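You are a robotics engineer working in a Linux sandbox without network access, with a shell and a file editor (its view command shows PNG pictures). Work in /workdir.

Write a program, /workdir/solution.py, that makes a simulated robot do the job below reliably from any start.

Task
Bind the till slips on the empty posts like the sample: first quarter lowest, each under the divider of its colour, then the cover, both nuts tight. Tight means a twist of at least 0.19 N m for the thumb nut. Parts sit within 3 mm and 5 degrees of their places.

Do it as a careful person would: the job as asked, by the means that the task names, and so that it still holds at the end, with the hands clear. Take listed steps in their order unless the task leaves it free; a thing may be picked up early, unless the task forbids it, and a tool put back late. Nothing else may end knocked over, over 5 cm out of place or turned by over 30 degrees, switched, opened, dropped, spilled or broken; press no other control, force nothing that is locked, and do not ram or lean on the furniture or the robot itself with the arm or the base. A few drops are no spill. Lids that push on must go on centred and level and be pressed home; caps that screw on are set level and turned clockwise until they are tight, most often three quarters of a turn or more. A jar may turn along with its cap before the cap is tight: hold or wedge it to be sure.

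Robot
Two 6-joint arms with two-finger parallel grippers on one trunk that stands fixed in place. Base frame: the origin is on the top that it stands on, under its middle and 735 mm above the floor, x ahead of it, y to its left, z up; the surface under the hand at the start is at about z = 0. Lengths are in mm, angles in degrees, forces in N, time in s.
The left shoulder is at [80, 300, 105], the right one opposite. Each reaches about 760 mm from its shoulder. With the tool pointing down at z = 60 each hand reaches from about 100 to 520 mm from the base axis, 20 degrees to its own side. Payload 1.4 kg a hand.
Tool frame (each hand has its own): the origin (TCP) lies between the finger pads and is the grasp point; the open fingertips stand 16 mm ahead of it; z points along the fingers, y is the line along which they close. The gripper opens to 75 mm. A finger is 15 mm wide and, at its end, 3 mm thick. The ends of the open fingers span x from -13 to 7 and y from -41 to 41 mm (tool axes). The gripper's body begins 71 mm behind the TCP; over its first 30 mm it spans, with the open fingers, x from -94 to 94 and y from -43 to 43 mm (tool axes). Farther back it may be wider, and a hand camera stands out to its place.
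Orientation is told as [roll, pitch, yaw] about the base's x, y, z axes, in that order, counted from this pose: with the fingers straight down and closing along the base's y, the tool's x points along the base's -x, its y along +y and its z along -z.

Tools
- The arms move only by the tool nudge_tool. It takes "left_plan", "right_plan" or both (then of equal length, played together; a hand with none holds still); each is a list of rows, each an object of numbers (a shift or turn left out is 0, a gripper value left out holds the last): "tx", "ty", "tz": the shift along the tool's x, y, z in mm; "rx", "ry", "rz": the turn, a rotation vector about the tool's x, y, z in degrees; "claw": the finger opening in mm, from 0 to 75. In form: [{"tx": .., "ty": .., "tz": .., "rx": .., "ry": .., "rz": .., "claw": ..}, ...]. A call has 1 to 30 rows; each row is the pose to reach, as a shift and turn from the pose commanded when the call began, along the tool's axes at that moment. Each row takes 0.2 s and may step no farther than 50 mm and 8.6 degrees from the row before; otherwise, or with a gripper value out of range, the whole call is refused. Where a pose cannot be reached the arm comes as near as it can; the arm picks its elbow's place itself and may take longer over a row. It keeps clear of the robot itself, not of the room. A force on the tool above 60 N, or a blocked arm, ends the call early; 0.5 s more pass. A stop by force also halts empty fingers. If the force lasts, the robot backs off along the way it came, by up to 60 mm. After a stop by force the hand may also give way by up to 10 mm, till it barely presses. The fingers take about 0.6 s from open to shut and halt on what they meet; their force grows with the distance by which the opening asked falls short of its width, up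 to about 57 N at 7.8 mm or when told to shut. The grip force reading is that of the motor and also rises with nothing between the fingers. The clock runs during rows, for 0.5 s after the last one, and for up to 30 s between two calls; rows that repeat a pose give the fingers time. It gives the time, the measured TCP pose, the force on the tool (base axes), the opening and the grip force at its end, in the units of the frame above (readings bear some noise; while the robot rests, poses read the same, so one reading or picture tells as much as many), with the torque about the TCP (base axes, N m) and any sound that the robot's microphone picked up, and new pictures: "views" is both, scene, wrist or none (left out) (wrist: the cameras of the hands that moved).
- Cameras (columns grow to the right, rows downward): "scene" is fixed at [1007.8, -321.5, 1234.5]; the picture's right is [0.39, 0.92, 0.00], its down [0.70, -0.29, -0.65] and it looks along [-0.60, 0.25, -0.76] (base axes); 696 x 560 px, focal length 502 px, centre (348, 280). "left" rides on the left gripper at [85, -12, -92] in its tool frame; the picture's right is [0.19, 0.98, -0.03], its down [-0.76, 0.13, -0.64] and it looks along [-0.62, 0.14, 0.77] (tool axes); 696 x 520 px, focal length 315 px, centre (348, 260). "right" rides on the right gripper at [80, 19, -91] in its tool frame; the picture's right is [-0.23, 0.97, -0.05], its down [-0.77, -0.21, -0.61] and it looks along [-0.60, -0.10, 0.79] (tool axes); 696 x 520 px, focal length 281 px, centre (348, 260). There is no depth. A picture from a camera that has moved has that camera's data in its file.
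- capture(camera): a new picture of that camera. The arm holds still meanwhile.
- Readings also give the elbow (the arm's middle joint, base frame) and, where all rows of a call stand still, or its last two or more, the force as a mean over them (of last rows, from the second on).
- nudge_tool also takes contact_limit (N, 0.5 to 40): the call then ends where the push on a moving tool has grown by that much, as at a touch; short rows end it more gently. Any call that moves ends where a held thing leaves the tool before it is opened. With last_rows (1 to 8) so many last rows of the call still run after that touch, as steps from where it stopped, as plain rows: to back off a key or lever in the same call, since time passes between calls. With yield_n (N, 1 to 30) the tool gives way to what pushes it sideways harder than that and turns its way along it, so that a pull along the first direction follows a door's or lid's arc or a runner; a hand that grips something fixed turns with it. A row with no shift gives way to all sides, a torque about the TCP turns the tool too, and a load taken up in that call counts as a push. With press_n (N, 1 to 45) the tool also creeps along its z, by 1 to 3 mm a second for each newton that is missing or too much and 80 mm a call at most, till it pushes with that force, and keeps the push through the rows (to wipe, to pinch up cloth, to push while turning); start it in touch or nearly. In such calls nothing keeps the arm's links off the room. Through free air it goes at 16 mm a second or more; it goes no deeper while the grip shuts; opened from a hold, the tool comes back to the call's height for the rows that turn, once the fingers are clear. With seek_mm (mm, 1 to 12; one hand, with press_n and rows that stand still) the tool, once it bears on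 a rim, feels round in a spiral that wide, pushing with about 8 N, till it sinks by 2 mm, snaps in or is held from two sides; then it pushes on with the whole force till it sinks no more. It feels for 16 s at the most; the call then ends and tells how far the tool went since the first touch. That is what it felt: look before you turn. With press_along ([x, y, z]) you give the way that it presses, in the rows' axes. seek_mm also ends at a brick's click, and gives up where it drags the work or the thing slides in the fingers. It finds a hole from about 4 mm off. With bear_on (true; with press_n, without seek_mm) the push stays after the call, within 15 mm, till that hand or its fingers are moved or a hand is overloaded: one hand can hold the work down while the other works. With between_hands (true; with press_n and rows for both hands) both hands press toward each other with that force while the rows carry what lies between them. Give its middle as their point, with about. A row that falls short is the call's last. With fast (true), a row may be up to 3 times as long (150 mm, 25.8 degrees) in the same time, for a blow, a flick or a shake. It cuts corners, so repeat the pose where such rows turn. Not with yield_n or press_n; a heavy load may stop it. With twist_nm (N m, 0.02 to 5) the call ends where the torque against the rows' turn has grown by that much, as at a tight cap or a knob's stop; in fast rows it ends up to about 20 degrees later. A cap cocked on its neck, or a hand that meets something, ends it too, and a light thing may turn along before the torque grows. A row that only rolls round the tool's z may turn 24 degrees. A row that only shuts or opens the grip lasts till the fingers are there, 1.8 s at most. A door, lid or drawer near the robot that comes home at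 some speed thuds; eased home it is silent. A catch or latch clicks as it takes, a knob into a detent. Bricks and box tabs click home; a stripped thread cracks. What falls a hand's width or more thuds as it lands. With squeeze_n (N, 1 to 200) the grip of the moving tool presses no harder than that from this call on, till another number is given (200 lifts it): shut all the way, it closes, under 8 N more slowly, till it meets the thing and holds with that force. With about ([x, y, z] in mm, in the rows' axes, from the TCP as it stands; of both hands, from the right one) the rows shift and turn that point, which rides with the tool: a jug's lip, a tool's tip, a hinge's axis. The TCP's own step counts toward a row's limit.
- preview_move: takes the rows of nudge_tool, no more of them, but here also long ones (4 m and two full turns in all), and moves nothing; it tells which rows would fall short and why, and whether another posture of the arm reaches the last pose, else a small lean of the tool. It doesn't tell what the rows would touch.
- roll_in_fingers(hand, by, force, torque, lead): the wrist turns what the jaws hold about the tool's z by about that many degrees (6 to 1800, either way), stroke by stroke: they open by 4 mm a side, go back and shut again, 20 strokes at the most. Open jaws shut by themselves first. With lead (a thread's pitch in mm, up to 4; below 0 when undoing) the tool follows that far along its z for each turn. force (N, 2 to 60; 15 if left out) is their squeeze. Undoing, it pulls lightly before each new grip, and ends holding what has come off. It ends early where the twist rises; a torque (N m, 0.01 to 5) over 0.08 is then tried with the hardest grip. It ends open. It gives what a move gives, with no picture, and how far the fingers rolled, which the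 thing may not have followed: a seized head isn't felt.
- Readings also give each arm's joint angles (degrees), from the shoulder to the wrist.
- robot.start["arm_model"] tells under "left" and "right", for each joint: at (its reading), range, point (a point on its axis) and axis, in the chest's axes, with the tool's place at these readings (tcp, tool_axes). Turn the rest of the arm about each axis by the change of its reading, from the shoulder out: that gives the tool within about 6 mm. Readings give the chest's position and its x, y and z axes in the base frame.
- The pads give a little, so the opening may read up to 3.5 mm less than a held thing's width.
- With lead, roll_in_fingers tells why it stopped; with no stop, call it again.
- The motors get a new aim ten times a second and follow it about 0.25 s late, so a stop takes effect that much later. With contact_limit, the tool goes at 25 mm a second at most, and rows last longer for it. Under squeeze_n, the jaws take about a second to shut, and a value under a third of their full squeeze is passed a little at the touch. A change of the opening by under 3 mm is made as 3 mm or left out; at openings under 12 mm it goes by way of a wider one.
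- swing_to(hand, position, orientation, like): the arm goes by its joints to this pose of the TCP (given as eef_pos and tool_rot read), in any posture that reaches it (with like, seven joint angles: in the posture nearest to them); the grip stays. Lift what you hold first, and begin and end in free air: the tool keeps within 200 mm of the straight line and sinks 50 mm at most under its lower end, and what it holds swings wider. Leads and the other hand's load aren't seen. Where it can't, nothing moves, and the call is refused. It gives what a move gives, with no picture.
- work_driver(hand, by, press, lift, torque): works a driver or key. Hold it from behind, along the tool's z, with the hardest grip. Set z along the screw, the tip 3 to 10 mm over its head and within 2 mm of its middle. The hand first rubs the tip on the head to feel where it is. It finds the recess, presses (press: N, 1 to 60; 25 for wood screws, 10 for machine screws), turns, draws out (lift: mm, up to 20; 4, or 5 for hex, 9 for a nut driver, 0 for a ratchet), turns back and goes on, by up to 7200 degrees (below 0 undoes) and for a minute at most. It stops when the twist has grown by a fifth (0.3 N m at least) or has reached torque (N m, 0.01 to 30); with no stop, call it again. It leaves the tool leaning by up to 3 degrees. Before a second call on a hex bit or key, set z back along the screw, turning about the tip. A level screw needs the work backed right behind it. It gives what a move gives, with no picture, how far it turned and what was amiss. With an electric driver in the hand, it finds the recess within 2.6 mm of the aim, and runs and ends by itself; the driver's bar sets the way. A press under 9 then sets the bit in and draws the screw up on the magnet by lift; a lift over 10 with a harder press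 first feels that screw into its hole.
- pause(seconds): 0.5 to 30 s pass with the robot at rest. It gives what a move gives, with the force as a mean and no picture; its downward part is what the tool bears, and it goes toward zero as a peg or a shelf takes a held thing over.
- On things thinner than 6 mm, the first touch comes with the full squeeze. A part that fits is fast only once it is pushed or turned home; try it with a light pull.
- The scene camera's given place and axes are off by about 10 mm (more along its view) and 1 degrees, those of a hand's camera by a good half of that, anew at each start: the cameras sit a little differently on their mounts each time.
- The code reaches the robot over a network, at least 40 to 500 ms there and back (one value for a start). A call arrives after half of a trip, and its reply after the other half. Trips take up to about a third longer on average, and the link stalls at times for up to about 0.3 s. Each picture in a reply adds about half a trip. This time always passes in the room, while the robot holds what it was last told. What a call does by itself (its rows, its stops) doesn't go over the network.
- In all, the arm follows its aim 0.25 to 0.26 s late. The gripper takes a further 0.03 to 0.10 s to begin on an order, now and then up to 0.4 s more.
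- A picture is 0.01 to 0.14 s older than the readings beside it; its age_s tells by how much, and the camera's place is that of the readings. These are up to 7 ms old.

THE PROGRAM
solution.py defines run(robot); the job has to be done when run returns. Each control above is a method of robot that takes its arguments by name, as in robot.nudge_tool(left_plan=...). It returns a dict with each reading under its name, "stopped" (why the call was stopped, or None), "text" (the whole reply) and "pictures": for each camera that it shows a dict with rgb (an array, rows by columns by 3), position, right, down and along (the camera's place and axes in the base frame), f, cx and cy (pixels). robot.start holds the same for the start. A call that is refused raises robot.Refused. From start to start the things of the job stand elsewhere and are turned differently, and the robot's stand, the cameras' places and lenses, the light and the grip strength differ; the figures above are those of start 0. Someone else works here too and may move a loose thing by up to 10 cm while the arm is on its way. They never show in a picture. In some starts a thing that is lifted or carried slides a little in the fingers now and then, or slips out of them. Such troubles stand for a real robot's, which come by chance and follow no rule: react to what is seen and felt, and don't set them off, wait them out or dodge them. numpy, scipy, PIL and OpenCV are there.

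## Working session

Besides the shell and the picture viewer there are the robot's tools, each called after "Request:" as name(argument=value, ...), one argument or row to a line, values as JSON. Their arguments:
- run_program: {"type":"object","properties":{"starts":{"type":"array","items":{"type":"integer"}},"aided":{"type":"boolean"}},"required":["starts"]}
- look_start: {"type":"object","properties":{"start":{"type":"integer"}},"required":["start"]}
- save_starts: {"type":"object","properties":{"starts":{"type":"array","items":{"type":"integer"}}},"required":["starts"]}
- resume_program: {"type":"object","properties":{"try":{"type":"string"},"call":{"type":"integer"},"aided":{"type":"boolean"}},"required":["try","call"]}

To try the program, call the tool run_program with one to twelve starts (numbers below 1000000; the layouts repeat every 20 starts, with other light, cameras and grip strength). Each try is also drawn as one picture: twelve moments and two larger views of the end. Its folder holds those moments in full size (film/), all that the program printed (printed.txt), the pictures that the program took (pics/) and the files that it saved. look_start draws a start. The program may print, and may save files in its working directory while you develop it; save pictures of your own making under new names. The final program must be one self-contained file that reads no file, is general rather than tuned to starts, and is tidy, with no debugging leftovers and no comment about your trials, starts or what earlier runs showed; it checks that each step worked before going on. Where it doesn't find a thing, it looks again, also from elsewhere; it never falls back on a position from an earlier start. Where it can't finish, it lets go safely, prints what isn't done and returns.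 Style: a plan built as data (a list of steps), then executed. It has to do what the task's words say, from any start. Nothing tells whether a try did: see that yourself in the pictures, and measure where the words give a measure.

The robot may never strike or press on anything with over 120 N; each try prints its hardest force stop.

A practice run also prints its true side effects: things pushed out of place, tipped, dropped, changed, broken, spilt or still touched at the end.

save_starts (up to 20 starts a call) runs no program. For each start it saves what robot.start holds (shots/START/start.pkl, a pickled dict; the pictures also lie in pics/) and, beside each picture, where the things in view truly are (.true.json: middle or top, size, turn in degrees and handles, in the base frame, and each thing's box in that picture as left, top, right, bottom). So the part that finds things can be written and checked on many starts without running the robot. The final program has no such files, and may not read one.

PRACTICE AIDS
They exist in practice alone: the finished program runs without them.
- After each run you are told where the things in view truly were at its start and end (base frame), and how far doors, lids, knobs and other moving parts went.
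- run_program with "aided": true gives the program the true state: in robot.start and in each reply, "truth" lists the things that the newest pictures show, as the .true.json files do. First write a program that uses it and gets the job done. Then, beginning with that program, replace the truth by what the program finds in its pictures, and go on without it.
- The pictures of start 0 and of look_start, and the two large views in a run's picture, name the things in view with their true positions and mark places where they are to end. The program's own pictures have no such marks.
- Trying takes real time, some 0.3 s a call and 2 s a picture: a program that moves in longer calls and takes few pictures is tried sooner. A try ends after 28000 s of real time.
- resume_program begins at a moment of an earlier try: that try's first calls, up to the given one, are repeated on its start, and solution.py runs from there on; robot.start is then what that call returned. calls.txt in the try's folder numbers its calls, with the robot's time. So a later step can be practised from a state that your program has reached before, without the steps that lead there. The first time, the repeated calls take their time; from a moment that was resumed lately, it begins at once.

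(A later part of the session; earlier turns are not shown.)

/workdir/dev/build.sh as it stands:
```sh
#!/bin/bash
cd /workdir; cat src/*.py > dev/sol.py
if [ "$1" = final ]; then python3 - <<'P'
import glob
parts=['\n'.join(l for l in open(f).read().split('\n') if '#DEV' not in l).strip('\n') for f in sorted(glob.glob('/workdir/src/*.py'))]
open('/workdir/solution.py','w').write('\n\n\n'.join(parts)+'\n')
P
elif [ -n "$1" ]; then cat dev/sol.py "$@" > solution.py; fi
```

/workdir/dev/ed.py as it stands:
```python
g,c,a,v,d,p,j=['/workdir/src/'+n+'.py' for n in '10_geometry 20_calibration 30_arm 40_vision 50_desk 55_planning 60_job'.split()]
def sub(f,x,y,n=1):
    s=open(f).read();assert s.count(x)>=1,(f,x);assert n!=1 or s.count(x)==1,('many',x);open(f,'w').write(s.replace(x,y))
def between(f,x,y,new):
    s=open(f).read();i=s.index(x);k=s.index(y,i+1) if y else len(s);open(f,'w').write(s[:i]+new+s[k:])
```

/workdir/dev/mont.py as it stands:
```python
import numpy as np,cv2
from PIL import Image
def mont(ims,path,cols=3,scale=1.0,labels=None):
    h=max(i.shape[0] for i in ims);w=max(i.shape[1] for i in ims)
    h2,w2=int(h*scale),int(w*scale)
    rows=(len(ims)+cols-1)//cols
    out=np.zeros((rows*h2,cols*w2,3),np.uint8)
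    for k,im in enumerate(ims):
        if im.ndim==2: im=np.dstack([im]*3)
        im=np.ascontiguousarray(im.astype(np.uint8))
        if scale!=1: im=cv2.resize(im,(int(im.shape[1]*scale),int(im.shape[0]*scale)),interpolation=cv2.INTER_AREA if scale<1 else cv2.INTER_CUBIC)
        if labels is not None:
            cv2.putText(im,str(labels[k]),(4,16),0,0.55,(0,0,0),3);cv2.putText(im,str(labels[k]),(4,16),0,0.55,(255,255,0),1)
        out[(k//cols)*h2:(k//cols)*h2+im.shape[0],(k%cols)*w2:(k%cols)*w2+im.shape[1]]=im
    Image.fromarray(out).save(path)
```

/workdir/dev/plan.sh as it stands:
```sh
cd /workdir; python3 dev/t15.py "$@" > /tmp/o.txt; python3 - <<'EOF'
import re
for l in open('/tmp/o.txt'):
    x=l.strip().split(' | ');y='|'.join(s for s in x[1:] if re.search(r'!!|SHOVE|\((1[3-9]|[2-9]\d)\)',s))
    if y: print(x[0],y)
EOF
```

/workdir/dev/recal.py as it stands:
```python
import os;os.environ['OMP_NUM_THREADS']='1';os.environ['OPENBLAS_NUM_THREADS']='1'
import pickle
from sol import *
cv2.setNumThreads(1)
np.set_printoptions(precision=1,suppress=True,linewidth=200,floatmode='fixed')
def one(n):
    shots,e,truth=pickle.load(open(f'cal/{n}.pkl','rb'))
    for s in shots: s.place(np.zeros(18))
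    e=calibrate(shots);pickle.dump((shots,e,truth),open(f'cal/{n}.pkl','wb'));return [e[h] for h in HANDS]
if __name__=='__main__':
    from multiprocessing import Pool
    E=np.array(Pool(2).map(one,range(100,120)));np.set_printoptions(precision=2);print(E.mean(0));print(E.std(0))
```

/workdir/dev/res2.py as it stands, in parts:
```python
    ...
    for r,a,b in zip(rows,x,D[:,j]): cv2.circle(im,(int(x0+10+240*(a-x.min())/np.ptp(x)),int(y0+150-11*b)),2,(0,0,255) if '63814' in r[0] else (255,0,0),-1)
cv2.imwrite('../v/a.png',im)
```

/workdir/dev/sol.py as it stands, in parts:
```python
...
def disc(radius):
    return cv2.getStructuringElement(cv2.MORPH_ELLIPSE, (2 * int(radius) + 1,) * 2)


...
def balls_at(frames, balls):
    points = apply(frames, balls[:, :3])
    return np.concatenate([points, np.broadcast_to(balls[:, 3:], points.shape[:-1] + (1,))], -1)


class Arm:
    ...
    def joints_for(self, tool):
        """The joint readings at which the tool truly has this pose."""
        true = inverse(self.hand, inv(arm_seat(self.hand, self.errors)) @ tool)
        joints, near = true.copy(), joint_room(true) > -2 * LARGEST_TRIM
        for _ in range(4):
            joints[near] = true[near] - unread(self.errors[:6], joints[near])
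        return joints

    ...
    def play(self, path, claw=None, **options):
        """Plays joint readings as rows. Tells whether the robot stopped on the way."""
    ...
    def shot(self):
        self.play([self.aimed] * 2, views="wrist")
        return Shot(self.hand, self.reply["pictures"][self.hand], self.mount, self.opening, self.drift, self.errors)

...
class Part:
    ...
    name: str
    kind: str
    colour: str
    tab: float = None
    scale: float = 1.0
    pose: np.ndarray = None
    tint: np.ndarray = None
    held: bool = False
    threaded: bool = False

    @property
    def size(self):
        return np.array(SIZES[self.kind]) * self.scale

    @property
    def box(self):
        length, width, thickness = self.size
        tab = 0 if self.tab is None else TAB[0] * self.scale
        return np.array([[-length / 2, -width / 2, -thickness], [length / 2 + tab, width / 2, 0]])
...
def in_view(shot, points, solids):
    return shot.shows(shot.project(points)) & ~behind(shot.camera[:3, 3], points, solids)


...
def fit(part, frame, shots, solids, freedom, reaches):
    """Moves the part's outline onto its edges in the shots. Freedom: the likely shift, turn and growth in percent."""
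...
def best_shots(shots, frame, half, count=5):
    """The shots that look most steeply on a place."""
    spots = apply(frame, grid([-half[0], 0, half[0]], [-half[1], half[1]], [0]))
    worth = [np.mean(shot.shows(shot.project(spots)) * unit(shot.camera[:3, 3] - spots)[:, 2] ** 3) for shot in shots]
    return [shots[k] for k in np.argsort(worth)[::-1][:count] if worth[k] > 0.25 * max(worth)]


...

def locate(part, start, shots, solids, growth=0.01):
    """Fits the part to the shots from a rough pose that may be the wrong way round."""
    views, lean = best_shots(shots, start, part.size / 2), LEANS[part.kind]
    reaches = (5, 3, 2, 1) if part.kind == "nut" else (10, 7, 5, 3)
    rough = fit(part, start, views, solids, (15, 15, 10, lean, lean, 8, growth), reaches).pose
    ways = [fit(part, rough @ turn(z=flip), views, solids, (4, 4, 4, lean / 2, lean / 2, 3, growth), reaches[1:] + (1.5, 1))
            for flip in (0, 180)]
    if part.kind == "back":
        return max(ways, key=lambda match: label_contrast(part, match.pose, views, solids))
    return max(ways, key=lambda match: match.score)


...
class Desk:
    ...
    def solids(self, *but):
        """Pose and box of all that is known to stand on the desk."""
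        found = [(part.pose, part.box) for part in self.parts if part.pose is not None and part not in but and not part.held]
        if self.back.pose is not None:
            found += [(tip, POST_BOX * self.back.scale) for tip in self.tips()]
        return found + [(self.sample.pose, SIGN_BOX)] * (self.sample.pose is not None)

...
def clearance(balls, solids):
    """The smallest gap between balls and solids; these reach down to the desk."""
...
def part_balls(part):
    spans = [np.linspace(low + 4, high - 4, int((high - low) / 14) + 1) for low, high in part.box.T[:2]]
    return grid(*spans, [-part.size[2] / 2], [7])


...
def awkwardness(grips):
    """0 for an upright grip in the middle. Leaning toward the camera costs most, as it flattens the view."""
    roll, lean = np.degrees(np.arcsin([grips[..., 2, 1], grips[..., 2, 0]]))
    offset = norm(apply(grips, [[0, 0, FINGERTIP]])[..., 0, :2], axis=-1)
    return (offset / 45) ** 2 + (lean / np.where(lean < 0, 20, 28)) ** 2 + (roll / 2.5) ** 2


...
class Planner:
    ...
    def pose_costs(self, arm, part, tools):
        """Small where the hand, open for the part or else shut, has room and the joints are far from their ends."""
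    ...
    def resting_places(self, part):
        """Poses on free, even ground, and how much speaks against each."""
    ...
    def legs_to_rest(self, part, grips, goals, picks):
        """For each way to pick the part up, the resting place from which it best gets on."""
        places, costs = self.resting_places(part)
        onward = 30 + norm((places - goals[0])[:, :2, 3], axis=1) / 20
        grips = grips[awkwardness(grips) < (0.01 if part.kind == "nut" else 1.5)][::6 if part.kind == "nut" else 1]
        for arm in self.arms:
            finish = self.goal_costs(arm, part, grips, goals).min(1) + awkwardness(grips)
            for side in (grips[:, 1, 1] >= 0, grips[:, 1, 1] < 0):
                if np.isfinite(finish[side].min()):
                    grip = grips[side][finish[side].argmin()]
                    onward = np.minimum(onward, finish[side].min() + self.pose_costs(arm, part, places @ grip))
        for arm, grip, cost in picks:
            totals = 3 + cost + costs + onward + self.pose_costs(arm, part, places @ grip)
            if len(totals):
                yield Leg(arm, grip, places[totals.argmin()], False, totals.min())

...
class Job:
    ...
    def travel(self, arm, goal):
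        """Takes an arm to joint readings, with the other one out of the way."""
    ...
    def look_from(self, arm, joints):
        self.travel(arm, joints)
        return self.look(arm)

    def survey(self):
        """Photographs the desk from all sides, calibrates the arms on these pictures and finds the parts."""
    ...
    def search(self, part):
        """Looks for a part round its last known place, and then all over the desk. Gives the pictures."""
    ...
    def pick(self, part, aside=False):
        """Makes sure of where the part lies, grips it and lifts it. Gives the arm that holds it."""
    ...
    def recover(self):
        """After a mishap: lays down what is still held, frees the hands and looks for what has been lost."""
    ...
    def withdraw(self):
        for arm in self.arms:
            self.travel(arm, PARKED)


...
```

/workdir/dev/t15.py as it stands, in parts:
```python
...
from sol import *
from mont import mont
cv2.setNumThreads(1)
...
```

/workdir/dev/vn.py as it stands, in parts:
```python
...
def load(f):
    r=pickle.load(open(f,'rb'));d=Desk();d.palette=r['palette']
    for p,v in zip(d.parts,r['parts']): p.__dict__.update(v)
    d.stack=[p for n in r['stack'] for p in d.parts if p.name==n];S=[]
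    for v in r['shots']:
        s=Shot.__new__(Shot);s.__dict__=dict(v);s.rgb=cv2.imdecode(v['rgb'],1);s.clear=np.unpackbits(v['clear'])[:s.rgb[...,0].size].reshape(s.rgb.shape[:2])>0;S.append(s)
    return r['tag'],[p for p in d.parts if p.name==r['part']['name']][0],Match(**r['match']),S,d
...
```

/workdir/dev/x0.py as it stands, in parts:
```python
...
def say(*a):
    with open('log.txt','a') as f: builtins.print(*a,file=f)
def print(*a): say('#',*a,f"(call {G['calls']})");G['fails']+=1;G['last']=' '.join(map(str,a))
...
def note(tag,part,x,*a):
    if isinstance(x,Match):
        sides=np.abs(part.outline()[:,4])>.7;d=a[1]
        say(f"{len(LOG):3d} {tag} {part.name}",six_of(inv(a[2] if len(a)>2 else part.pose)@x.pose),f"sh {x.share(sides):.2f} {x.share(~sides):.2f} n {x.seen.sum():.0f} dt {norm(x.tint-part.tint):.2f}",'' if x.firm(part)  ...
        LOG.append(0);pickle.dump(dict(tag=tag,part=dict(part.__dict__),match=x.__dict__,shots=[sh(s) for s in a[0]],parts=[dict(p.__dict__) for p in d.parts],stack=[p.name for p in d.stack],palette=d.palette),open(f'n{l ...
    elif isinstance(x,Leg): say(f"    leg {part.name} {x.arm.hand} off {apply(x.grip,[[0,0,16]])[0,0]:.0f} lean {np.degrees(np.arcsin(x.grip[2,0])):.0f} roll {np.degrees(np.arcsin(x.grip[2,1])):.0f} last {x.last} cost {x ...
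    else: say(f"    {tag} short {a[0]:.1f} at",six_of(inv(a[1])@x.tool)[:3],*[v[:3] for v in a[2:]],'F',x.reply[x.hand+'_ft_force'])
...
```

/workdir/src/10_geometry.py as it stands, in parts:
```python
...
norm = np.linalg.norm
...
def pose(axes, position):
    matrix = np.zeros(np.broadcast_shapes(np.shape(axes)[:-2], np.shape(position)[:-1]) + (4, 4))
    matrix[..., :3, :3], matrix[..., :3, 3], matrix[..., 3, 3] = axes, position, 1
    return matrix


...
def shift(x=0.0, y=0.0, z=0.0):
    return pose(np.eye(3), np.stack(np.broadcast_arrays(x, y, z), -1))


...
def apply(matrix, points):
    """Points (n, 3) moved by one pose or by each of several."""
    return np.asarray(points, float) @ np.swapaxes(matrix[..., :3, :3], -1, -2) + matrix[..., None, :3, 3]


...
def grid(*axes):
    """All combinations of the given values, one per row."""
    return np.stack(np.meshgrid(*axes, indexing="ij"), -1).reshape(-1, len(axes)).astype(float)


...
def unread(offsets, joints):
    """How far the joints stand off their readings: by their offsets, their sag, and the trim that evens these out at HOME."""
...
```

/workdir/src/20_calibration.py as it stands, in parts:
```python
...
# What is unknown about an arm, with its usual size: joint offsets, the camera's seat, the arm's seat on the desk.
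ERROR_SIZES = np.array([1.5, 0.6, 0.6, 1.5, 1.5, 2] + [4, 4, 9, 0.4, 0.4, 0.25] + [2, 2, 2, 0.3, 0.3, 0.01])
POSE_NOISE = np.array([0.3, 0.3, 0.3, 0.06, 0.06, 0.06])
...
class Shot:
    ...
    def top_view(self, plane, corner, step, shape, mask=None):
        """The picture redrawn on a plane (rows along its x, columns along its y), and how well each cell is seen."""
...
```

```bash
cd /workdir/dev; python3 - <<'E'
from ed import *
sub(c,'[1.5, 0.6, 0.6, 1.5, 1.5, 2] + [4, 4, 9, 0.4, 0.4, 0.25] + [2, 2, 2, 0.3, 0.3, 0.01]','[0.6, 0.4, 0.4, 2.3, 1.5, 2.5] + [4, 4, 8, 0.4, 0.4, 0.2] + [1, 1, 2, 0.2, 0.2, 0.01]')
E
./build.sh; python3 recal.py >/dev/null; time python3 t11.py | cut -c1-170; time bash plan.sh; cut -c1-60 /tmp/o.txt | head -3; grep -o 't=.*' /tmp/o.txt | tr '\n' ' '
```

```text
multiprocessing.pool.RemoteTraceback: 
"""
Traceback (most recent call last):
  File "/workdir/dev/t11.py", line 22, in one
    rows.append((p,c,np.array(u['centre']),0 if p.kind=='nut' else (yaw_of(p.pose)-u['yaw']+180)%360-180,tilt_of(p.pose)-min(u['tilt'],180-u['tilt']),m))
                                                                                                         ^^^^^^^
NameError: name 'tilt_of' is not defined
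"""

The above exception was the direct cause of the following exception:

Traceback (most recent call last):
  File "/workdir/dev/t11.py", line 34, in <module>
    ns=list(map(int,sys.argv[1:])) or list(range(100,120));R=Pool(2).map(one,ns)
                                                             ~~~~~~~~~~~^^^^^^^^
NameError: name 'tilt_of' is not defined

real	1m16.303s
user	2m9.873s
sys	0m4.039s
multiprocessing.pool.RemoteTraceback: 
"""
Traceback (most recent call last):
  File "/workdir/dev/t15.py", line 34, in one
    try: move(p,False)
         ~~~~^^^^^^^^^
  File "/workdir/dev/t15.py", line 27, in move
    a,s,e=P.shove(p);out+=f" SHOVE {a.hand} {s[:3,3].round()} {e[:3,3].round()} lean {180-tilt_of(s):.0f} {a.joints_for(s).round()}";go(a,s,6);p.pose=shift(*unit((e-s)[:3,3])*40)@p.pose;continue
                                                                                          ^^^^^^^
NameError: name 'tilt_of' is not defined
"""

The above exception was the direct cause of the following exception:

Traceback (most recent call last):
  File "/workdir/dev/t15.py", line 43, in <module>
    ns=list(map(int,sys.argv[1:])) or list(range(100,120));R=Pool(2).map(one,ns)
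                                                             ~~~~~~~~~~~^^^^^^^^
NameError: name 'tilt_of' is not defined

real	0m37.332s
user	1m4.337s
sys	0m6.287s
```

```bash
cd /workdir/dev; sed -i 's/^from mont import mont$/from mont import mont\ndef tilt_of(m): return np.degrees(np.arccos(np.clip(m[...,2,2],-1,1)))/' t11.py t15.py; python3 t11.py 2>&1 | cut -c1-150; bash plan.sh 2>&1 | tail -20; grep -o 't=.*' /tmp/o.txt | tr '\n' ' '
```

```text
100 t=17 scale 0.990 true 0.993 minshare 0.65 
101 t=19 scale 0.961 true 0.959 minshare 0.61 
102 t=20 scale 1.028 true 1.034 minshare 0.59 
103 t=17 scale 0.938 true 0.939 minshare 0.59 
104 t=19 scale 1.059 true 1.061 minshare 0.67 
105 t=20 scale 1.032 true 1.034 minshare 0.65 
106 t=20 scale 1.064 true 1.068 minshare 0.62 
107 t=18 scale 0.972 true 0.973 minshare 0.63 
108 t=18 scale 0.950 true 0.953 minshare 0.64 
109 t=20 scale 1.048 true 1.054 minshare 0.61 
110 t=19 scale 1.071 true 1.068 minshare 0.61 
111 t=18 scale 0.946 true 0.946 minshare 0.60 
112 t=19 scale 1.010 true 1.014 minshare 0.64 
113 t=18 scale 0.932 true 0.932 minshare 0.62 
114 t=19 scale 1.038 true 1.041 minshare 0.65 
115 t=18 scale 0.983 true 0.980 minshare 0.62 
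116 t=18 scale 1.059 true 1.061 minshare 0.60 
117 t=19 scale 0.980 true 0.980 minshare 0.58 
118 t=19 scale 1.064 true 1.068 minshare 0.52 
119 t=17 scale 0.954 true 0.953 minshare 0.60 
103 pB SHOVE left [576. 536.  20.] [522. 516.  20.] lean 28 [-25.  59.  43.  50.  89.  -3.] L-15/7
114 fN L0/21(24) Sl69/14
t=8 t=6 t=10 t=9 t=15 t=9 t=13 t=9 t=28 t=17 t=28 t=7 t=6 t=15 t=32 t=12 t=11 t=17 t=9 t=8 
```

```bash
cd /workdir/dev; python3 - <<'E'
from ed import *
sub(p,'''grips[awkwardness(grips) < (0.01 if part.kind == "nut" else 1.5)][::6 if part.kind == "nut" else 1]''','''grips[(awkwardness(grips) < 1.5) & (np.abs(grips[:, 1, 1]) > 0.99)]''')
E
./build.sh; bash plan.sh 2>&1 | tail; grep -E "^11[46]" /tmp/o.txt | cut -c1-420; cat > x_drop.py <<'E'

def run(robot):
    job=Job(robot);job.survey();out=[];rng=np.random.default_rng(1)
    for nut in job.desk.nuts:
        for k in range(3):
            try:
                arm=job.pick(nut)
                places,costs=job.planner.resting_places(nut)
                costs=costs+job.planner.pose_costs(arm,nut,shift(z=80)@places@arm.grip)+norm(places[:,:2,3]-[330,0],axis=1)/100+3*(clearance(balls_at(places,part_balls(nut)),job.desk.solids(nut))<35)
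                T=shift(z=rng.choice([40,80]))@places[costs.argmin()]@arm.grip;q=arm.joints_for(T);dq=3*(np.arange(6)==0)
                job.travel(arm,q-dq);nut.held=False;arm.load=arm.grip=None
                arm.play([q-dq/2,q,q+dq],claw=30);nut.pose=places[costs.argmin()]
                T0=robot.nudge_tool(**{arm.hand+'_plan':[{}]*3},views='both')['truth']
                N=sorted([x for x in T0 if x['name']=='thumb nut'],key=lambda x:norm(x['centre']-nut.pose[:3,3]))[0]
                out.append((int(T[2,3]),N['tilt'],int(norm((N['centre']-nut.pose[:3,3])[:2]))))
                if N['tilt']>10:
                    S=[job.look_from(a,q) for a,q,old in job.views if old in best_shots([s for _,_,s in job.views],nut.pose,(110,110),6)]
                    note('dropped',nut,fit(nut,nut.pose,S,[],(1,1,1,1,1,1,1),(1,)),S,job.desk);say(N)
                    break
                job.search(nut)
            except Exception as t: say(traceback.format_exc());job.recover()
    job.withdraw();builtins.print(out)
E
cd ..; dev/build.sh dev/x0.py dev/x_drop.py
```

```text
103 pB SHOVE left [576. 536.  20.] [522. 516.  20.] lean 28 [-25.  59.  43.  50.  89.  -3.] L-15/7
114 | yB L L0/-7 | bD* L-17/-14 | yD L0/-7 | gB L17/-28 L0/-7 | gD R50/-7(9) L0/-7 | bB L0/-7 | bD L0/-7 | pB L17/-14 | pD L-33/7 L0/-7 | cC R17/-7 L-17/-7 | fN L0/21(8) L0/7 Sl69/14 | sN L0/14 L Sl105/0 t=39
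116 | yB L L | yD L | gB L | gD R-17/35(8) | bB L | bD L-17/0 | pB L L | pD L17/-7 | cC L-17/-7 L | fN L Sl105/0 | sN L Sl105/0 t=13
```

Request:
run_program(
  starts=[200,207,212],
  aided=true,
)

```text
start 200: the program ran to its end; ended at 412 s after 186 calls; force stops 0; side effects: none; picture: runs/040_start200/film.png
truly, at the start (base frame, mm): file back middle [389.0, 240.0, 37.0], turned 66.0 degrees; yellow slip bundle middle [533.0, 350.0, 8.0], turned -16.0 degrees; yellow divider middle [211.0, -45.0, 11.0], turned 21.0 degrees; green slip bundle middle [502.0, 574.0, 8.0], turned 136.0 degrees; green divider middle [441.0, -28.0, 18.0], turned 64.0 degrees; blue slip bundle middle [489.0, 463.0, 8.0], turned 162.0 degrees; blue divider middle [239.0, 67.0, 13.0], turned -9.0 degrees; pink slip bundle middle [470.0, 111.0, 8.0], turned -83.0 degrees; pink divider middle [278.0, -128.0, 13.0], turned -156.0 degrees; file cover middle [451.0, -53.0, 15.0], turned -172.0 degrees; thumb nut middle [572.0, 263.0, 6.0], turned 41.0 degrees; thumb nut middle [543.0, 234.0, 10.0], turned 136.0 degrees; black desk pad middle [389.0, 202.0, 2.0], turned 86.0 degrees; finished slip file middle [357.0, 464.0, 39.0], turned 83.0 degrees; sample sign middle [286.0, 474.0, 59.0], turned 86.0 degrees; wooden rest middle [448.0, -95.0, 8.0], turned 86.0 degrees
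truly, at the end (base frame, mm): file back middle [389.0, 240.0, 37.0], turned 66.0 degrees; yellow slip bundle middle [533.0, 350.0, 8.0], turned -16.0 degrees; yellow divider middle [211.0, -45.0, 11.0], turned 21.0 degrees; green slip bundle middle [502.0, 574.0, 8.0], turned 136.0 degrees; green divider middle [441.0, -28.0, 18.0], turned 64.0 degrees; blue slip bundle middle [489.0, 463.0, 8.0], turned 162.0 degrees; blue divider middle [238.0, 67.0, 13.0], turned -9.0 degrees; pink slip bundle middle [470.0, 111.0, 8.0], turned -83.0 degrees; pink divider middle [278.0, -128.0, 13.0], turned -156.0 degrees; file cover middle [451.0, -53.0, 15.0], turned -172.0 degrees; thumb nut middle [310.0, 163.0, 15.0], turned -172.0 degrees; thumb nut middle [391.0, 44.0, 10.0], turned 115.0 degrees; sample sign middle [286.0, 474.0, 59.0], turned 86.0 degrees; finished slip file middle [357.0, 464.0, 39.0], turned 83.0 degrees; black desk pad middle [389.0, 202.0, 2.0], turned 86.0 degrees
[(58, 0, 26), (100, 0, 21), (99, 0, 21), (101, 0, 20), (59, 90, 27)]

start 207: the program ran to its end; ended at 568 s after 232 calls; force stops 0; side effects: none; picture: runs/040_start207/film.png
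truly, at the start (base frame, mm): file back middle [355.0, 189.0, 33.0], turned -132.0 degrees; yellow slip bundle middle [456.0, 483.0, 5.0], turned 178.0 degrees; yellow divider middle [242.0, -100.0, 9.0], turned -13.0 degrees; green slip bundle middle [500.0, 413.0, 5.0], turned 180.0 degrees; green divider middle [489.0, -22.0, 14.0], turned -97.0 degrees; blue slip bundle middle [448.0, 27.0, 5.0], turned 145.0 degrees; blue divider middle [183.0, 50.0, 7.0], turned 164.0 degrees; pink slip bundle middle [486.0, 207.0, 5.0], turned 99.0 degrees; pink divider middle [253.0, -165.0, 10.0], turned -6.0 degrees; file cover middle [472.0, -109.0, 11.0], turned -83.0 degrees; thumb nut middle [565.0, 197.0, 3.0], turned -74.0 degrees; thumb nut middle [572.0, 334.0, 3.0], turned -159.0 degrees; finished slip file middle [329.0, 427.0, 35.0], turned 84.0 degrees; black desk pad middle [368.0, 168.0, -2.0], turned 87.0 degrees; sample sign middle [256.0, 436.0, 53.0], turned 87.0 degrees; wooden rest middle [429.0, -117.0, 5.0], turned 5.0 degrees
truly, at the end (base frame, mm): file back middle [355.0, 189.0, 33.0], turned -132.0 degrees; yellow slip bundle middle [456.0, 483.0, 5.0], turned 178.0 degrees; yellow divider middle [242.0, -100.0, 9.0], turned -13.0 degrees; green slip bundle middle [500.0, 413.0, 5.0], turned 180.0 degrees; green divider middle [489.0, -22.0, 14.0], turned -97.0 degrees; blue slip bundle middle [448.0, 27.0, 5.0], turned 145.0 degrees; blue divider middle [183.0, 50.0, 7.0], turned 164.0 degrees; pink slip bundle middle [486.0, 207.0, 5.0], turned 99.0 degrees; pink divider middle [253.0, -165.0, 10.0], turned -6.0 degrees; file cover middle [472.0, -109.0, 11.0], turned -83.0 degrees; thumb nut middle [245.0, 128.0, 6.0], turned 73.0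 degrees; thumb nut middle [377.0, -13.0, 6.0], turned 161.0 degrees; sample sign middle [256.0, 436.0, 53.0], turned 87.0 degrees; finished slip file middle [329.0, 427.0, 35.0], turned 84.0 degrees; black desk pad middle [368.0, 168.0, -2.0], turned 87.0 degrees; wooden rest middle [271.0, -68.0, 5.0], turned 91.0 degrees
[(57, 0, 4), (97, 0, 29), (98, 0, 23), (99, 0, 16), (57, 0, 16), (59, 0, 16)]

start 212: the program ran to its end; ended at 569 s after 234 calls; force stops 0; side effects: none; picture: runs/040_start212/film.png
truly, at the start (base frame, mm): file back middle [371.0, 239.0, 35.0], turned 92.0 degrees; yellow slip bundle middle [464.0, 618.0, 6.0], turned -51.0 degrees; yellow divider middle [487.0, 3.0, 12.0], turned -5.0 degrees; green slip bundle middle [491.0, 101.0, 6.0], turned -180.0 degrees; green divider middle [507.0, 164.0, 9.0], turned -140.0 degrees; blue slip bundle middle [502.0, 348.0, 6.0], turned -156.0 degrees; blue divider middle [323.0, 93.0, 12.0], turned -23.0 degrees; pink slip bundle middle [498.0, 485.0, 6.0], turned -175.0 degrees; pink divider middle [261.0, 12.0, 13.0], turned 134.0 degrees; file cover middle [327.0, -87.0, 10.0], turned -133.0 degrees; thumb nut middle [383.0, 366.0, 8.0], turned 102.0 degrees; thumb nut middle [432.0, 193.0, 8.0], turned -58.0 degrees; black desk pad middle [411.0, 253.0, -1.0], turned 88.0 degrees; finished slip file middle [367.0, 508.0, 37.0], turned 85.0 degrees; sample sign middle [294.0, 515.0, 56.0], turned 88.0 degrees; wooden rest middle [485.0, -35.0, 6.0], turned 88.0 degrees
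truly, at the end (base frame, mm): file back middle [371.0, 239.0, 35.0], turned 92.0 degrees; yellow slip bundle middle [464.0, 618.0, 6.0], turned -51.0 degrees; yellow divider middle [487.0, 3.0, 12.0], turned -5.0 degrees; green slip bundle middle [491.0, 101.0, 6.0], turned -180.0 degrees; green divider middle [507.0, 164.0, 9.0], turned -140.0 degrees; blue slip bundle middle [502.0, 348.0, 6.0], turned -156.0 degrees; blue divider middle [323.0, 93.0, 12.0], turned -23.0 degrees; pink slip bundle middle [498.0, 485.0, 6.0], turned -175.0 degrees; pink divider middle [261.0, 12.0, 13.0], turned 134.0 degrees; file cover middle [327.0, -87.0, 10.0], turned -133.0 degrees; thumb nut middle [214.0, -34.0, 4.0], turned -103.0 degrees; thumb nut middle [205.0, 143.0, 4.0], turned 40.0 degrees; sample sign middle [294.0, 515.0, 56.0], turned 88.0 degrees; finished slip file middle [367.0, 508.0, 37.0], turned 85.0 degrees; black desk pad middle [411.0, 253.0, -1.0], turned 88.0 degrees
[(56, 0, 24), (96, 0, 21), (97, 0, 20), (96, 0, 36), (55, 0, 14), (55, 0, 11)]
```

```bash
cd /workdir/dev
cat > ink0.py <<'E'
from vn import *
out=[]
for f in sorted(glob.glob('/workdir/runs/02[5-9]*/log.txt')+glob.glob('/workdir/runs/03[08]*/log.txt')):
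    for l in open(f):
        x=l.split()
        if len(x)>4 and x[0].isdigit() and x[3]=='divider' and 'NO' not in l and x[1] in('confirm','held','sits'):
            t,p,m,S,d=load(f.replace('log.txt',f'n{int(x[0]):03d}.pkl'))
            if t=='confirm' and p.threaded: continue
            s=S[-1];im,q=s.top_view(m.pose,np.array([-90,-32])*p.scale,p.scale,(180,64))
            pts=apply(m.pose,grid(np.arange(-90,90),np.arange(-32,32),[0])*p.scale)
            out.append((f[14:-8],int(x[0]),t,p.colour,im,in_view(s,pts,[] if t=='held' else d.solids(p)).reshape(180,64)))
pickle.dump(out,open('ink.pkl','wb'));print(len(out))
sel=[o for o in out if o[2]=='confirm'][::9][:24]
mont([np.rot90(o[4]*o[5][...,None]) for o in sel],'../v/a.png',6,1.4)
E
python3 ink0.py
```

```text
553
```

View /workdir/v/a.png

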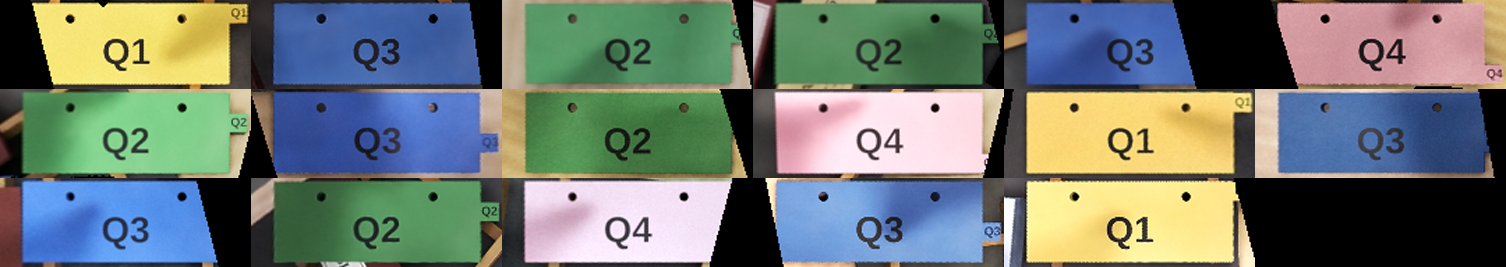

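```bash
cd /workdir/dev; python3 - <<'E'
import pickle,numpy as np,cv2
from sol import disc
np.set_printoptions(precision=3,suppress=True)
out=pickle.load(open('ink.pkl','rb'))
def ink(im,x0):
    l=im[90+x0-20:90+x0+20,32-19:32+7].max(2);return np.mean(l<.8*cv2.morphologyEx(l,cv2.MORPH_CLOSE,disc(3)))
for t in('confirm','held','sits'):
    O=[o for o in out if o[2]==t]
    vis=np.array([o[5][70:110,13:39].mean() for o in O]);a=np.array([ink(o[4],0) for o in O])
    b=[ink(o[4],x) for o in O for x in(-45,45) if o[5][70+x:110+x,13:39].all()]
    print(t,len(O),'vis',np.percentile(vis,[0,2,10]),'ink',np.percentile(a,[0,2,10,50]),'blank',np.percentile(b,[50,90,98,100]))
E
```

```text
confirm 149 vis [1. 1. 1.] ink [0.261 0.274 0.285 0.317] blank [0. 0. 0. 0.]
held 335 vis [1. 1. 1.] ink [0.277 0.282 0.29  0.318] blank [0.    0.    0.    0.006]
sits 69 vis [1. 1. 1.] ink [0.273 0.275 0.282 0.316] blank [0.    0.    0.001 0.011]
```

```bash
cd /workdir/dev; python3 - <<'E'
from ed import *
sub(v,'''    threaded: bool = False
''','''    threaded: bool = False
    face_down: bool = False
''')
sub(v,'''def locate(part,''','''def shows_print(plate, shot):
    """Whether there is lettering in the middle of a plate, as on the upper face of them all."""
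    level = shot.top_view(plate.pose, np.array([-20, -19]) * plate.scale, plate.scale, (40, 26))[0].max(2)
    return np.mean(level < 0.8 * cv2.morphologyEx(level, cv2.MORPH_CLOSE, disc(3))) > 0.04


def locate(part,''')
E
./build.sh; cat > ink1.py <<'E'
from vn import *
np.set_printoptions(precision=3)
out={}
for f in sorted(glob.glob('/workdir/runs/02[5-9]*/log.txt')+glob.glob('/workdir/runs/03[08]*/log.txt')):
    for l in open(f):
        x=l.split()
        if len(x)>4 and x[0].isdigit() and x[1]=='held' and 'NO' not in l and x[3] not in('nut','divider'):
            t,p,m,S,d=load(f.replace('log.txt',f'n{int(x[0]):03d}.pkl'))
            for h in (26,30):
                level=S[0].top_view(m.pose,np.array([-20,-19])*p.scale,p.scale,(40,h))[0].max(2)
                out.setdefault((p.kind,h),[]).append(np.mean(level<0.8*cv2.morphologyEx(level,cv2.MORPH_CLOSE,disc(3))))
for k,a in out.items(): print(k,len(a),np.percentile(a,[0,2,10,50]))
E
python3 ink1.py
```

```text
('bundle', 26) 353 [0.094 0.108 0.124 0.180]
('bundle', 30) 353 [0.109 0.124 0.147 0.198]
('cover', 26) 81 [0.169 0.172 0.182 0.206]
('cover', 30) 81 [0.094 0.107 0.112 0.124]
```

```bash
cd /workdir; ls; ls src dev | head -100; wc -l src/*; cat src/60_job.py
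```

```text
dev
pics
runs
shots
solution.py
src
start0
v
dev:
__pycache__
build.sh
c_005_start0.pkl
c_005_start4.pkl
c_005_start9.pkl
cal
cal_all.py
cmp.py
e1.py
e2.py
e3.py
ed.py
ev.pkl
ev.py
final_v1.py
ink.pkl
ink0.py
ink1.py
kin.py
kin0.py
lg.sh
m.py
m_005_start0.pkl
m_005_start4.pkl
m_005_start9.pkl
mont.py
nuts.py
plan.sh
recal.py
res.pkl
res.py
res2.py
res3.pkl
res3.py
res4.py
res5.py
resume.sh
sfm.py
sfm2.py
sfm3.py
sfm4.py
sfm5.py
sol.py
src_v1
survey_prog.py
sw1.pkl
sw1.py
sw2.pkl
sw2.py
sw3.py
t1.py
t10.py
t11.py
t12.py
t13.py
t14.py
t15.py
t16.py
t17.py
t18.py
t19.py
t2.py
t20.py
t21.py
t22.py
t23.py
t24.py
t25.py
t26.py
t27.py
t28.py
t29.py
t3.py
t30.py
t31.py
t32.py
t33.py
t4.py
t5.py
t_005_start0.pkl
t_005_start4.pkl
t_005_start9.pkl
tilts.py
tr.py
vn.py
wr.py
x0.py
x1.py
x2.py
x3.py
x4.py
x5.py
x6.py
x7.py
x8.py
x_drop.py
x_sweep.py
xr.py

  165 src/10_geometry.py
  176 src/20_calibration.py
  178 src/30_arm.py
  349 src/40_vision.py
  241 src/50_desk.py
  210 src/55_planning.py
  352 src/60_job.py
 1671 total

# ---------------------------------------------------------------- the job

TRIES = 8
SNUG = 0.15                                                  # N m by which the twist has grown once a nut bears on the cover
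TIGHT, TIGHT_ENOUGH = 0.38, 0.31                             # readings, friction included; the second is for when something slips
PECKS = grid(*[np.arange(-4, 4.1, 0.25)] * 2)                # where a hole may be felt for, round the aim


class Job:
    def __init__(self, robot):
        self.robot, self.arms, self.desk = robot, [Arm(robot, hand) for hand in HANDS], Desk()
        self.planner, self.views, self.picked_at = Planner(self.desk, self.arms), [], None
        self.swings = cycle((0, 9, -9))                      # a survey that is repeated looks from other places

    # ------------------------------------------------------------ moving and looking

    def travel(self, arm, goal):
        """Takes an arm to joint readings, with the other one out of the way."""
        for mover in sorted(self.arms, key=lambda other: other is arm):
            target = goal if mover is arm else PARKED
            if joint_room(target) < 0:
                raise Trouble(f"the {mover.hand} arm does not reach there")
            if mover.aim_unsure:
                mover.settle()
            if np.abs(mover.joints - target).max() > 1.5:
                mover.follow(self.planner.route(mover, target), 25 if mover.load else 35)
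            if not mover.near(target, 20, 4):
                mover.lose_aim()
                raise Trouble(f"the {mover.hand} arm did not get where it was sent")

    def hover(self, arm, tool, height):
        joints = arm.joints_for(tool)
        if joint_room(joints) < 0:
            raise Trouble(f"the {arm.hand} arm does not reach there")
        self.travel(arm, arm.column(joints)[round(height / LIFT_STEP)])

    def look(self, arm):
        """Takes a picture. What the hand holds is measured in it and then masked."""
        shot, part = arm.shot(), arm.load
        shot.neutral = self.desk.neutral[arm.hand]
        if part:
            freedom = (3, 2, 0.5, 2, 2, 0.01, 0.01) if part.kind == "nut" else (8, 3, 4, 5, 8, 4, 0.01)
            match = fit(part, part.pose, [shot], [], freedom, (5, 3, 2, 1.5, 1) if part.kind == "nut" else (10, 7, 5, 3, 2, 1.5, 1))
            note("held", part, match, [shot], self.desk)   #DEV
            if not match.firm(part):
                raise Trouble(f"the {part.name} is not seen in the hand")
            arm.grip, part.pose = inv(match.pose) @ shot.tool, match.pose
            shot.clear &= ~shot.cover([apply(part.pose, grid(*part.box.T))], 5)
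        return shot

    def look_from(self, arm, joints):
        self.travel(arm, joints)
        return self.look(arm)

    def survey(self):
        """Photographs the desk from all sides, calibrates the arms on these pictures and finds the parts."""
        self.views, swing = [], next(self.swings) * (np.arange(6) == 0)
        for arm in self.arms:
            arm.settle()
            arm.follow([RAISED, PARKED])
        for arm in self.arms:
            for joints in SURVEY + swing:
                arm.follow([joints])
                self.views.append((arm, joints, arm.shot()))
            arm.follow([PARKED])
        shots = [shot for _, _, shot in self.views]
        errors = calibrate(shots)
        self.desk.identify(shots)
        change = self.desk.level()
        self.desk.map_ground()
        for arm in self.arms:
            arm.errors = reseated(arm.hand, errors[arm.hand], change)

    def search(self, part):
        """Looks for a part round its last known place, and then all over the desk. Gives the pictures."""
        near, shots = best_shots([shot for _, _, shot in self.views], part.pose, (110, 110), 6), []
        for wanted in (True, False):
            for arm, joints, old in self.views:
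                if (old in near) == wanted:
                    shots.append(self.look_from(arm, joints))
            if self.desk.find_again(part, shots) or self.desk.sits(part, shots):
                return shots
        raise Trouble(f"the {part.name} is nowhere to be seen")

    # ------------------------------------------------------------ taking and putting down

    def shove(self, part):
        arm, start, end = self.planner.shove(part)
        self.hover(arm, start, 30)
        arm.claw(0)
        arm.settle()
        arm.lower(start)
        note("shove", part, arm, (arm.tool - start)[2, 3], start)   #DEV
        arm.line(end, 5)
        arm.rise(40)
        arm.claw(OPEN)
        self.search(part)

    def pick(self, part, aside=False):
        """Makes sure of where the part lies, grips it and lifts it. Gives the arm that holds it."""
        for _ in range(TRIES):
            for other in self.desk.lying_on(part):
                self.put_down(self.pick(other, aside=True))
            leg, expected = self.planner.leg(part, aside), part.pose
            if not leg or len(self.planner.snags) > 3:
                self.planner.snags.clear()
                self.shove(part)
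                continue
            arm = leg.arm
            note("leg", part, leg)   #DEV
            self.hover(arm, part.pose @ leg.grip, 40)
            arm.claw(wide_of(part))
            if not self.desk.confirm(part, [self.look(arm)]):
                self.planner.snags.append(part.pose @ leg.grip)
                self.search(part)
            elif norm((part.pose - expected)[:3, 3]) < 6:
                break
        else:
            raise Trouble(f"the {part.name} is not where it seems to be")
        tool, extra = part.pose @ leg.grip, 3.0 * (part.size[2] < 6)
        arm.follow(arm.column(arm.joints_for(tool))[8:2:-1], 10)
        arm.settle()
        short = arm.lower(shift(z=-extra) @ tool)
        note("down", part, arm, short, tool)   #DEV
        if short > extra + 0.75 * BITES[part.kind]:
            self.planner.snags.append(tool)
            raise Trouble(f"the fingers do not get down beside the {part.name}")
        self.planner.snags.clear()
        self.picked_at = part.pose
        arm.take(part)
        arm.rise(40)
        self.look(arm)
        return arm

    def put_down(self, arm):
        """Lays the held part on the resting place from which it is best taken to its goal, or else where it lay."""
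        part = arm.load
        leg = self.planner.leg(part, aside=True)
        place = leg.place if leg else self.picked_at
        self.hover(arm, place @ arm.grip, 20)
        arm.lower(place @ arm.grip, push=3.0)
        note("put", part, arm, (part.pose - place)[2, 3], place @ arm.grip)   #DEV
        arm.let_go(wide_of(part))
        part.pose = shift(z=(place - part.pose)[2, 3]) @ upright(part.pose)
        arm.rise(40)

    def fetch(self, part):
        """Gets the part into a grip in which it can be set on its goal, changing hands where needed."""
        for _ in range(TRIES):
            arm = self.pick(part)
            leg = self.planner.leg(part)
            if leg and leg.last:
                return arm, inv(self.desk.back.pose) @ leg.place
            self.put_down(arm)
        raise Trouble(f"no hand gets the {part.name} to the posts")

    # ------------------------------------------------------------ the posts

    def sight_file(self, arm, goal):
        """Holds the part beside the posts, so that one picture shows both it and the file."""
        top, (ahead, aside) = self.desk.top(), (-20, 40) if arm.load.kind == "nut" else (20, 72)
        for _ in range(3):
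            tool = self.desk.back.pose @ goal @ arm.grip
            tools = shift(*apply(turn(z=yaw_of(tool)), grid([ahead], [-aside, aside], [-goal[2, 3]])).T) @ tool
            shots = [self.look_from(arm, joints) for joints in self.planner.viewpoints(arm, tools)]
            if self.desk.confirm(top, shots):
                return
            self.search(top)
        raise Trouble("the file is not where it seems to be")

    def find_posts(self, arm, goal, depth=8.0):
        """Lowers the held part on the tips till they enter it. The goal counts from the back."""
        part = arm.load
        touching = shift(z=POST_HEIGHT * part.scale + part.size[2] - goal[2, 3]) @ goal
        for doubt in (1.3, 1.7, 2.2):
            self.sight_file(arm, goal)
            tool, stray, odds = self.desk.back.pose @ touching @ arm.grip, np.zeros(2), bell(PECKS / doubt)
            self.hover(arm, tool, 15)
            for _ in range(7):
                spot = PECKS[odds.argmax()]
                aim = shift(*(spot - stray)) @ tool
                arm.line(shift(z=5) @ aim, 4)
                arm.settle()
                over = six_of(inv(tool) @ shift(*spot) @ tool)   #DEV
                short = arm.lower(shift(z=-depth) @ aim, 1.2, push=0.0)
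                note("peck", part, arm, short, tool, over)   #DEV
                if short < depth - 2.8:
                    return aim @ inv(arm.grip) @ inv(touching) @ goal
                felt = (arm.tool - tool)[:2, 3]
                stray, odds = stray + (felt - spot) / 2, odds * (1 - 0.85 * bell(PECKS - felt))
            arm.rise(20)
        raise Trouble(f"the {part.name} does not go on the posts")

    def bind(self, part):
        """Threads a part on the posts and takes it down as far as it goes."""
        if part in self.desk.stack:
            return
        arm, goal = self.fetch(part)
        seat = shift(z=THREAD if part.kind == "nut" else 1) @ self.find_posts(arm, goal)
        for _ in range(3):
            short = arm.lower(seat @ arm.grip, 3.0, contact_limit=14)
            note("seat", part, arm, short, seat @ arm.grip)   #DEV
            if short < 8:
                break
            arm.settle()
        if (part.pose - self.desk.tips()[0])[2, 3] > part.size[2] - 3:
            raise Trouble(f"the {part.name} does not go down the posts")
        arm.let_go(wide_of(part))
        arm.rise(40)
        if not self.desk.sits(part, [self.look(arm)]):
            self.search(part)
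        if part not in self.desk.stack:
            raise Trouble(f"the {part.name} does not sit on the file")

    # ------------------------------------------------------------ the nuts

    def run_down(self, nut):
        """Turns a nut in long strokes till it begins to bear on the cover."""
        self.bind(nut)
        arm, grips = self.planner.stroke(nut)
        self.sight_nut(arm, nut, grips)
        path = self.approach_nut(arm, nut, grips[::4])
        for _ in range(int(10 * 180 / len(grips))):
            self.grip_nut(arm, nut, LIGHT_PRESS)
            arm.play(pressing(path[1:], LIGHT_PRESS), twist_nm=SNUG)
            snug = arm.reply["stopped"] or arm.twist > 0.2
            turned(arm, nut, "stroke")   #DEV
            self.free_nut(arm, nut)
            if snug:
                break
            arm.play(path[-2::-1])
        if self.sight_nut(arm, nut, grips) > THREAD / 2:
            raise Trouble(f"the {nut.name} has not come down to the cover")

    def tighten(self, nut):
        """Turns a nut by small steps till the twist is high enough."""
        wanted = TIGHT
        for stroke in range(12):
            arm, grips = self.planner.stroke(nut)
            before, path = self.desk.back.pose, self.approach_nut(arm, nut, grips[:34:3])
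            self.grip_nut(arm, nut, HARD_PRESS)
            tight = any(self.wring(arm, joints, wanted) for joints in pressing(path[1:], HARD_PRESS))
            self.free_nut(arm, nut)
            if self.sight_nut(arm, nut, grips) < THREAD / 2 and tight:
                return
            if stroke > 5 or abs(yaw_of(inv(before) @ self.desk.back.pose)) > 10:
                wanted = TIGHT_ENOUGH
        raise Trouble(f"the {nut.name} does not get tight")

    @staticmethod
    def wring(arm, joints, wanted):
        """Turns on to these joint readings. Tells whether that takes the wanted twist, and most of it stays at rest."""
        for share in (1, 0.83):
            arm.play([joints] * 3)
            turned(arm, arm.load, "wring")   #DEV
            if arm.twist < share * wanted:
                return False
        return True

    @staticmethod
    def grip_nut(arm, nut, press):
        arm.take(nut)
        arm.follow([pressing(arm.aimed, press)], 10)

    def free_nut(self, arm, nut):
        """Takes the press and the twist off a nut, and lets go."""
        arm.follow([arm.joints], 15)
        arm.let_go(wide_of(nut) + 6)
        nut.pose = self.desk.seats(nut)[0]

    def approach_nut(self, arm, nut, grips):
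        """Takes the open hand down to the first of these grips. Gives the joint readings of them all."""
        tools = self.desk.seats(nut)[0] @ grips
        self.hover(arm, tools[0], 20)
        arm.settle()
        arm.follow(arm.column(arm.joints_for(tools[0]))[4::-1], 6)
        return arm.joints_for(tools)

    def sight_nut(self, arm, nut, grips):
        """Makes sure from above these grips that the nut is on its post. Gives how high it stands above the cover."""
        for grip in grips[::len(grips) // 2]:
            self.hover(arm, self.desk.seats(nut)[0] @ grip, 40)
            shots = [self.look(arm)]
            if not self.desk.confirm(self.desk.cover, shots):
                self.search(self.desk.cover)
                continue
            gap = self.desk.gap_under(nut, shots)
            if np.isfinite(gap):
                return gap
        shots = self.search(nut)
        if nut not in self.desk.stack:
            raise Trouble(f"the {nut.name} has left its post")
        return self.desk.gap_under(nut, shots)

    # ------------------------------------------------------------ ending a step

    def recover(self):
        """After a mishap: lays down what is still held, frees the hands and looks for what has been lost."""
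        for arm in self.arms:
            part = arm.load
            if arm.holding and part not in self.desk.stack:
                self.put_down(arm)
            elif part:
                arm.let_go(wide_of(part))
                self.search(self.desk.top() if part in self.desk.stack else part)

    def withdraw(self):
        for arm in self.arms:
            self.travel(arm, PARKED)


@dataclass
class Step:
    title: str
    action: callable
    parts: tuple = ()


def make_plan(job):
    desk = job.desk
    plates = [plate for quarter in zip(desk.bundles, desk.dividers) for plate in quarter] + [desk.cover]
    plan = [Step("find the parts", job.survey)]
    plan += [Step(f"bind the {plate.name}", job.bind, (plate,)) for plate in plates]
    for nut in desk.nuts:
        plan += [Step(f"set the {nut.name} on its post", job.bind, (nut,)),
                 Step(f"run the {nut.name} down", job.run_down, (nut,)),
                 Step(f"tighten the {nut.name}", job.tighten, (nut,))]
    return plan + [Step("take the hands clear", job.withdraw)]


def carry_out(job, step):
    """Tries a step till it works. Tells whether it did."""
    for _ in range(TRIES):
        try:
            job.recover()
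            step.action(*step.parts)
            return True
        except (Trouble, job.robot.Refused, ValueError, cv2.error) as trouble:
            print(f"{step.title}: {trouble}")
    return False


def run(robot):
    job = Job(robot)
    plan = make_plan(job)
    for done, step in enumerate(plan):
        if not carry_out(job, step):
            carry_out(job, plan[-1])
            print("not done:", "; ".join(left.title for left in plan[done:-1]))
            return
    print("done: the slips are bound and both nuts are tight")
```

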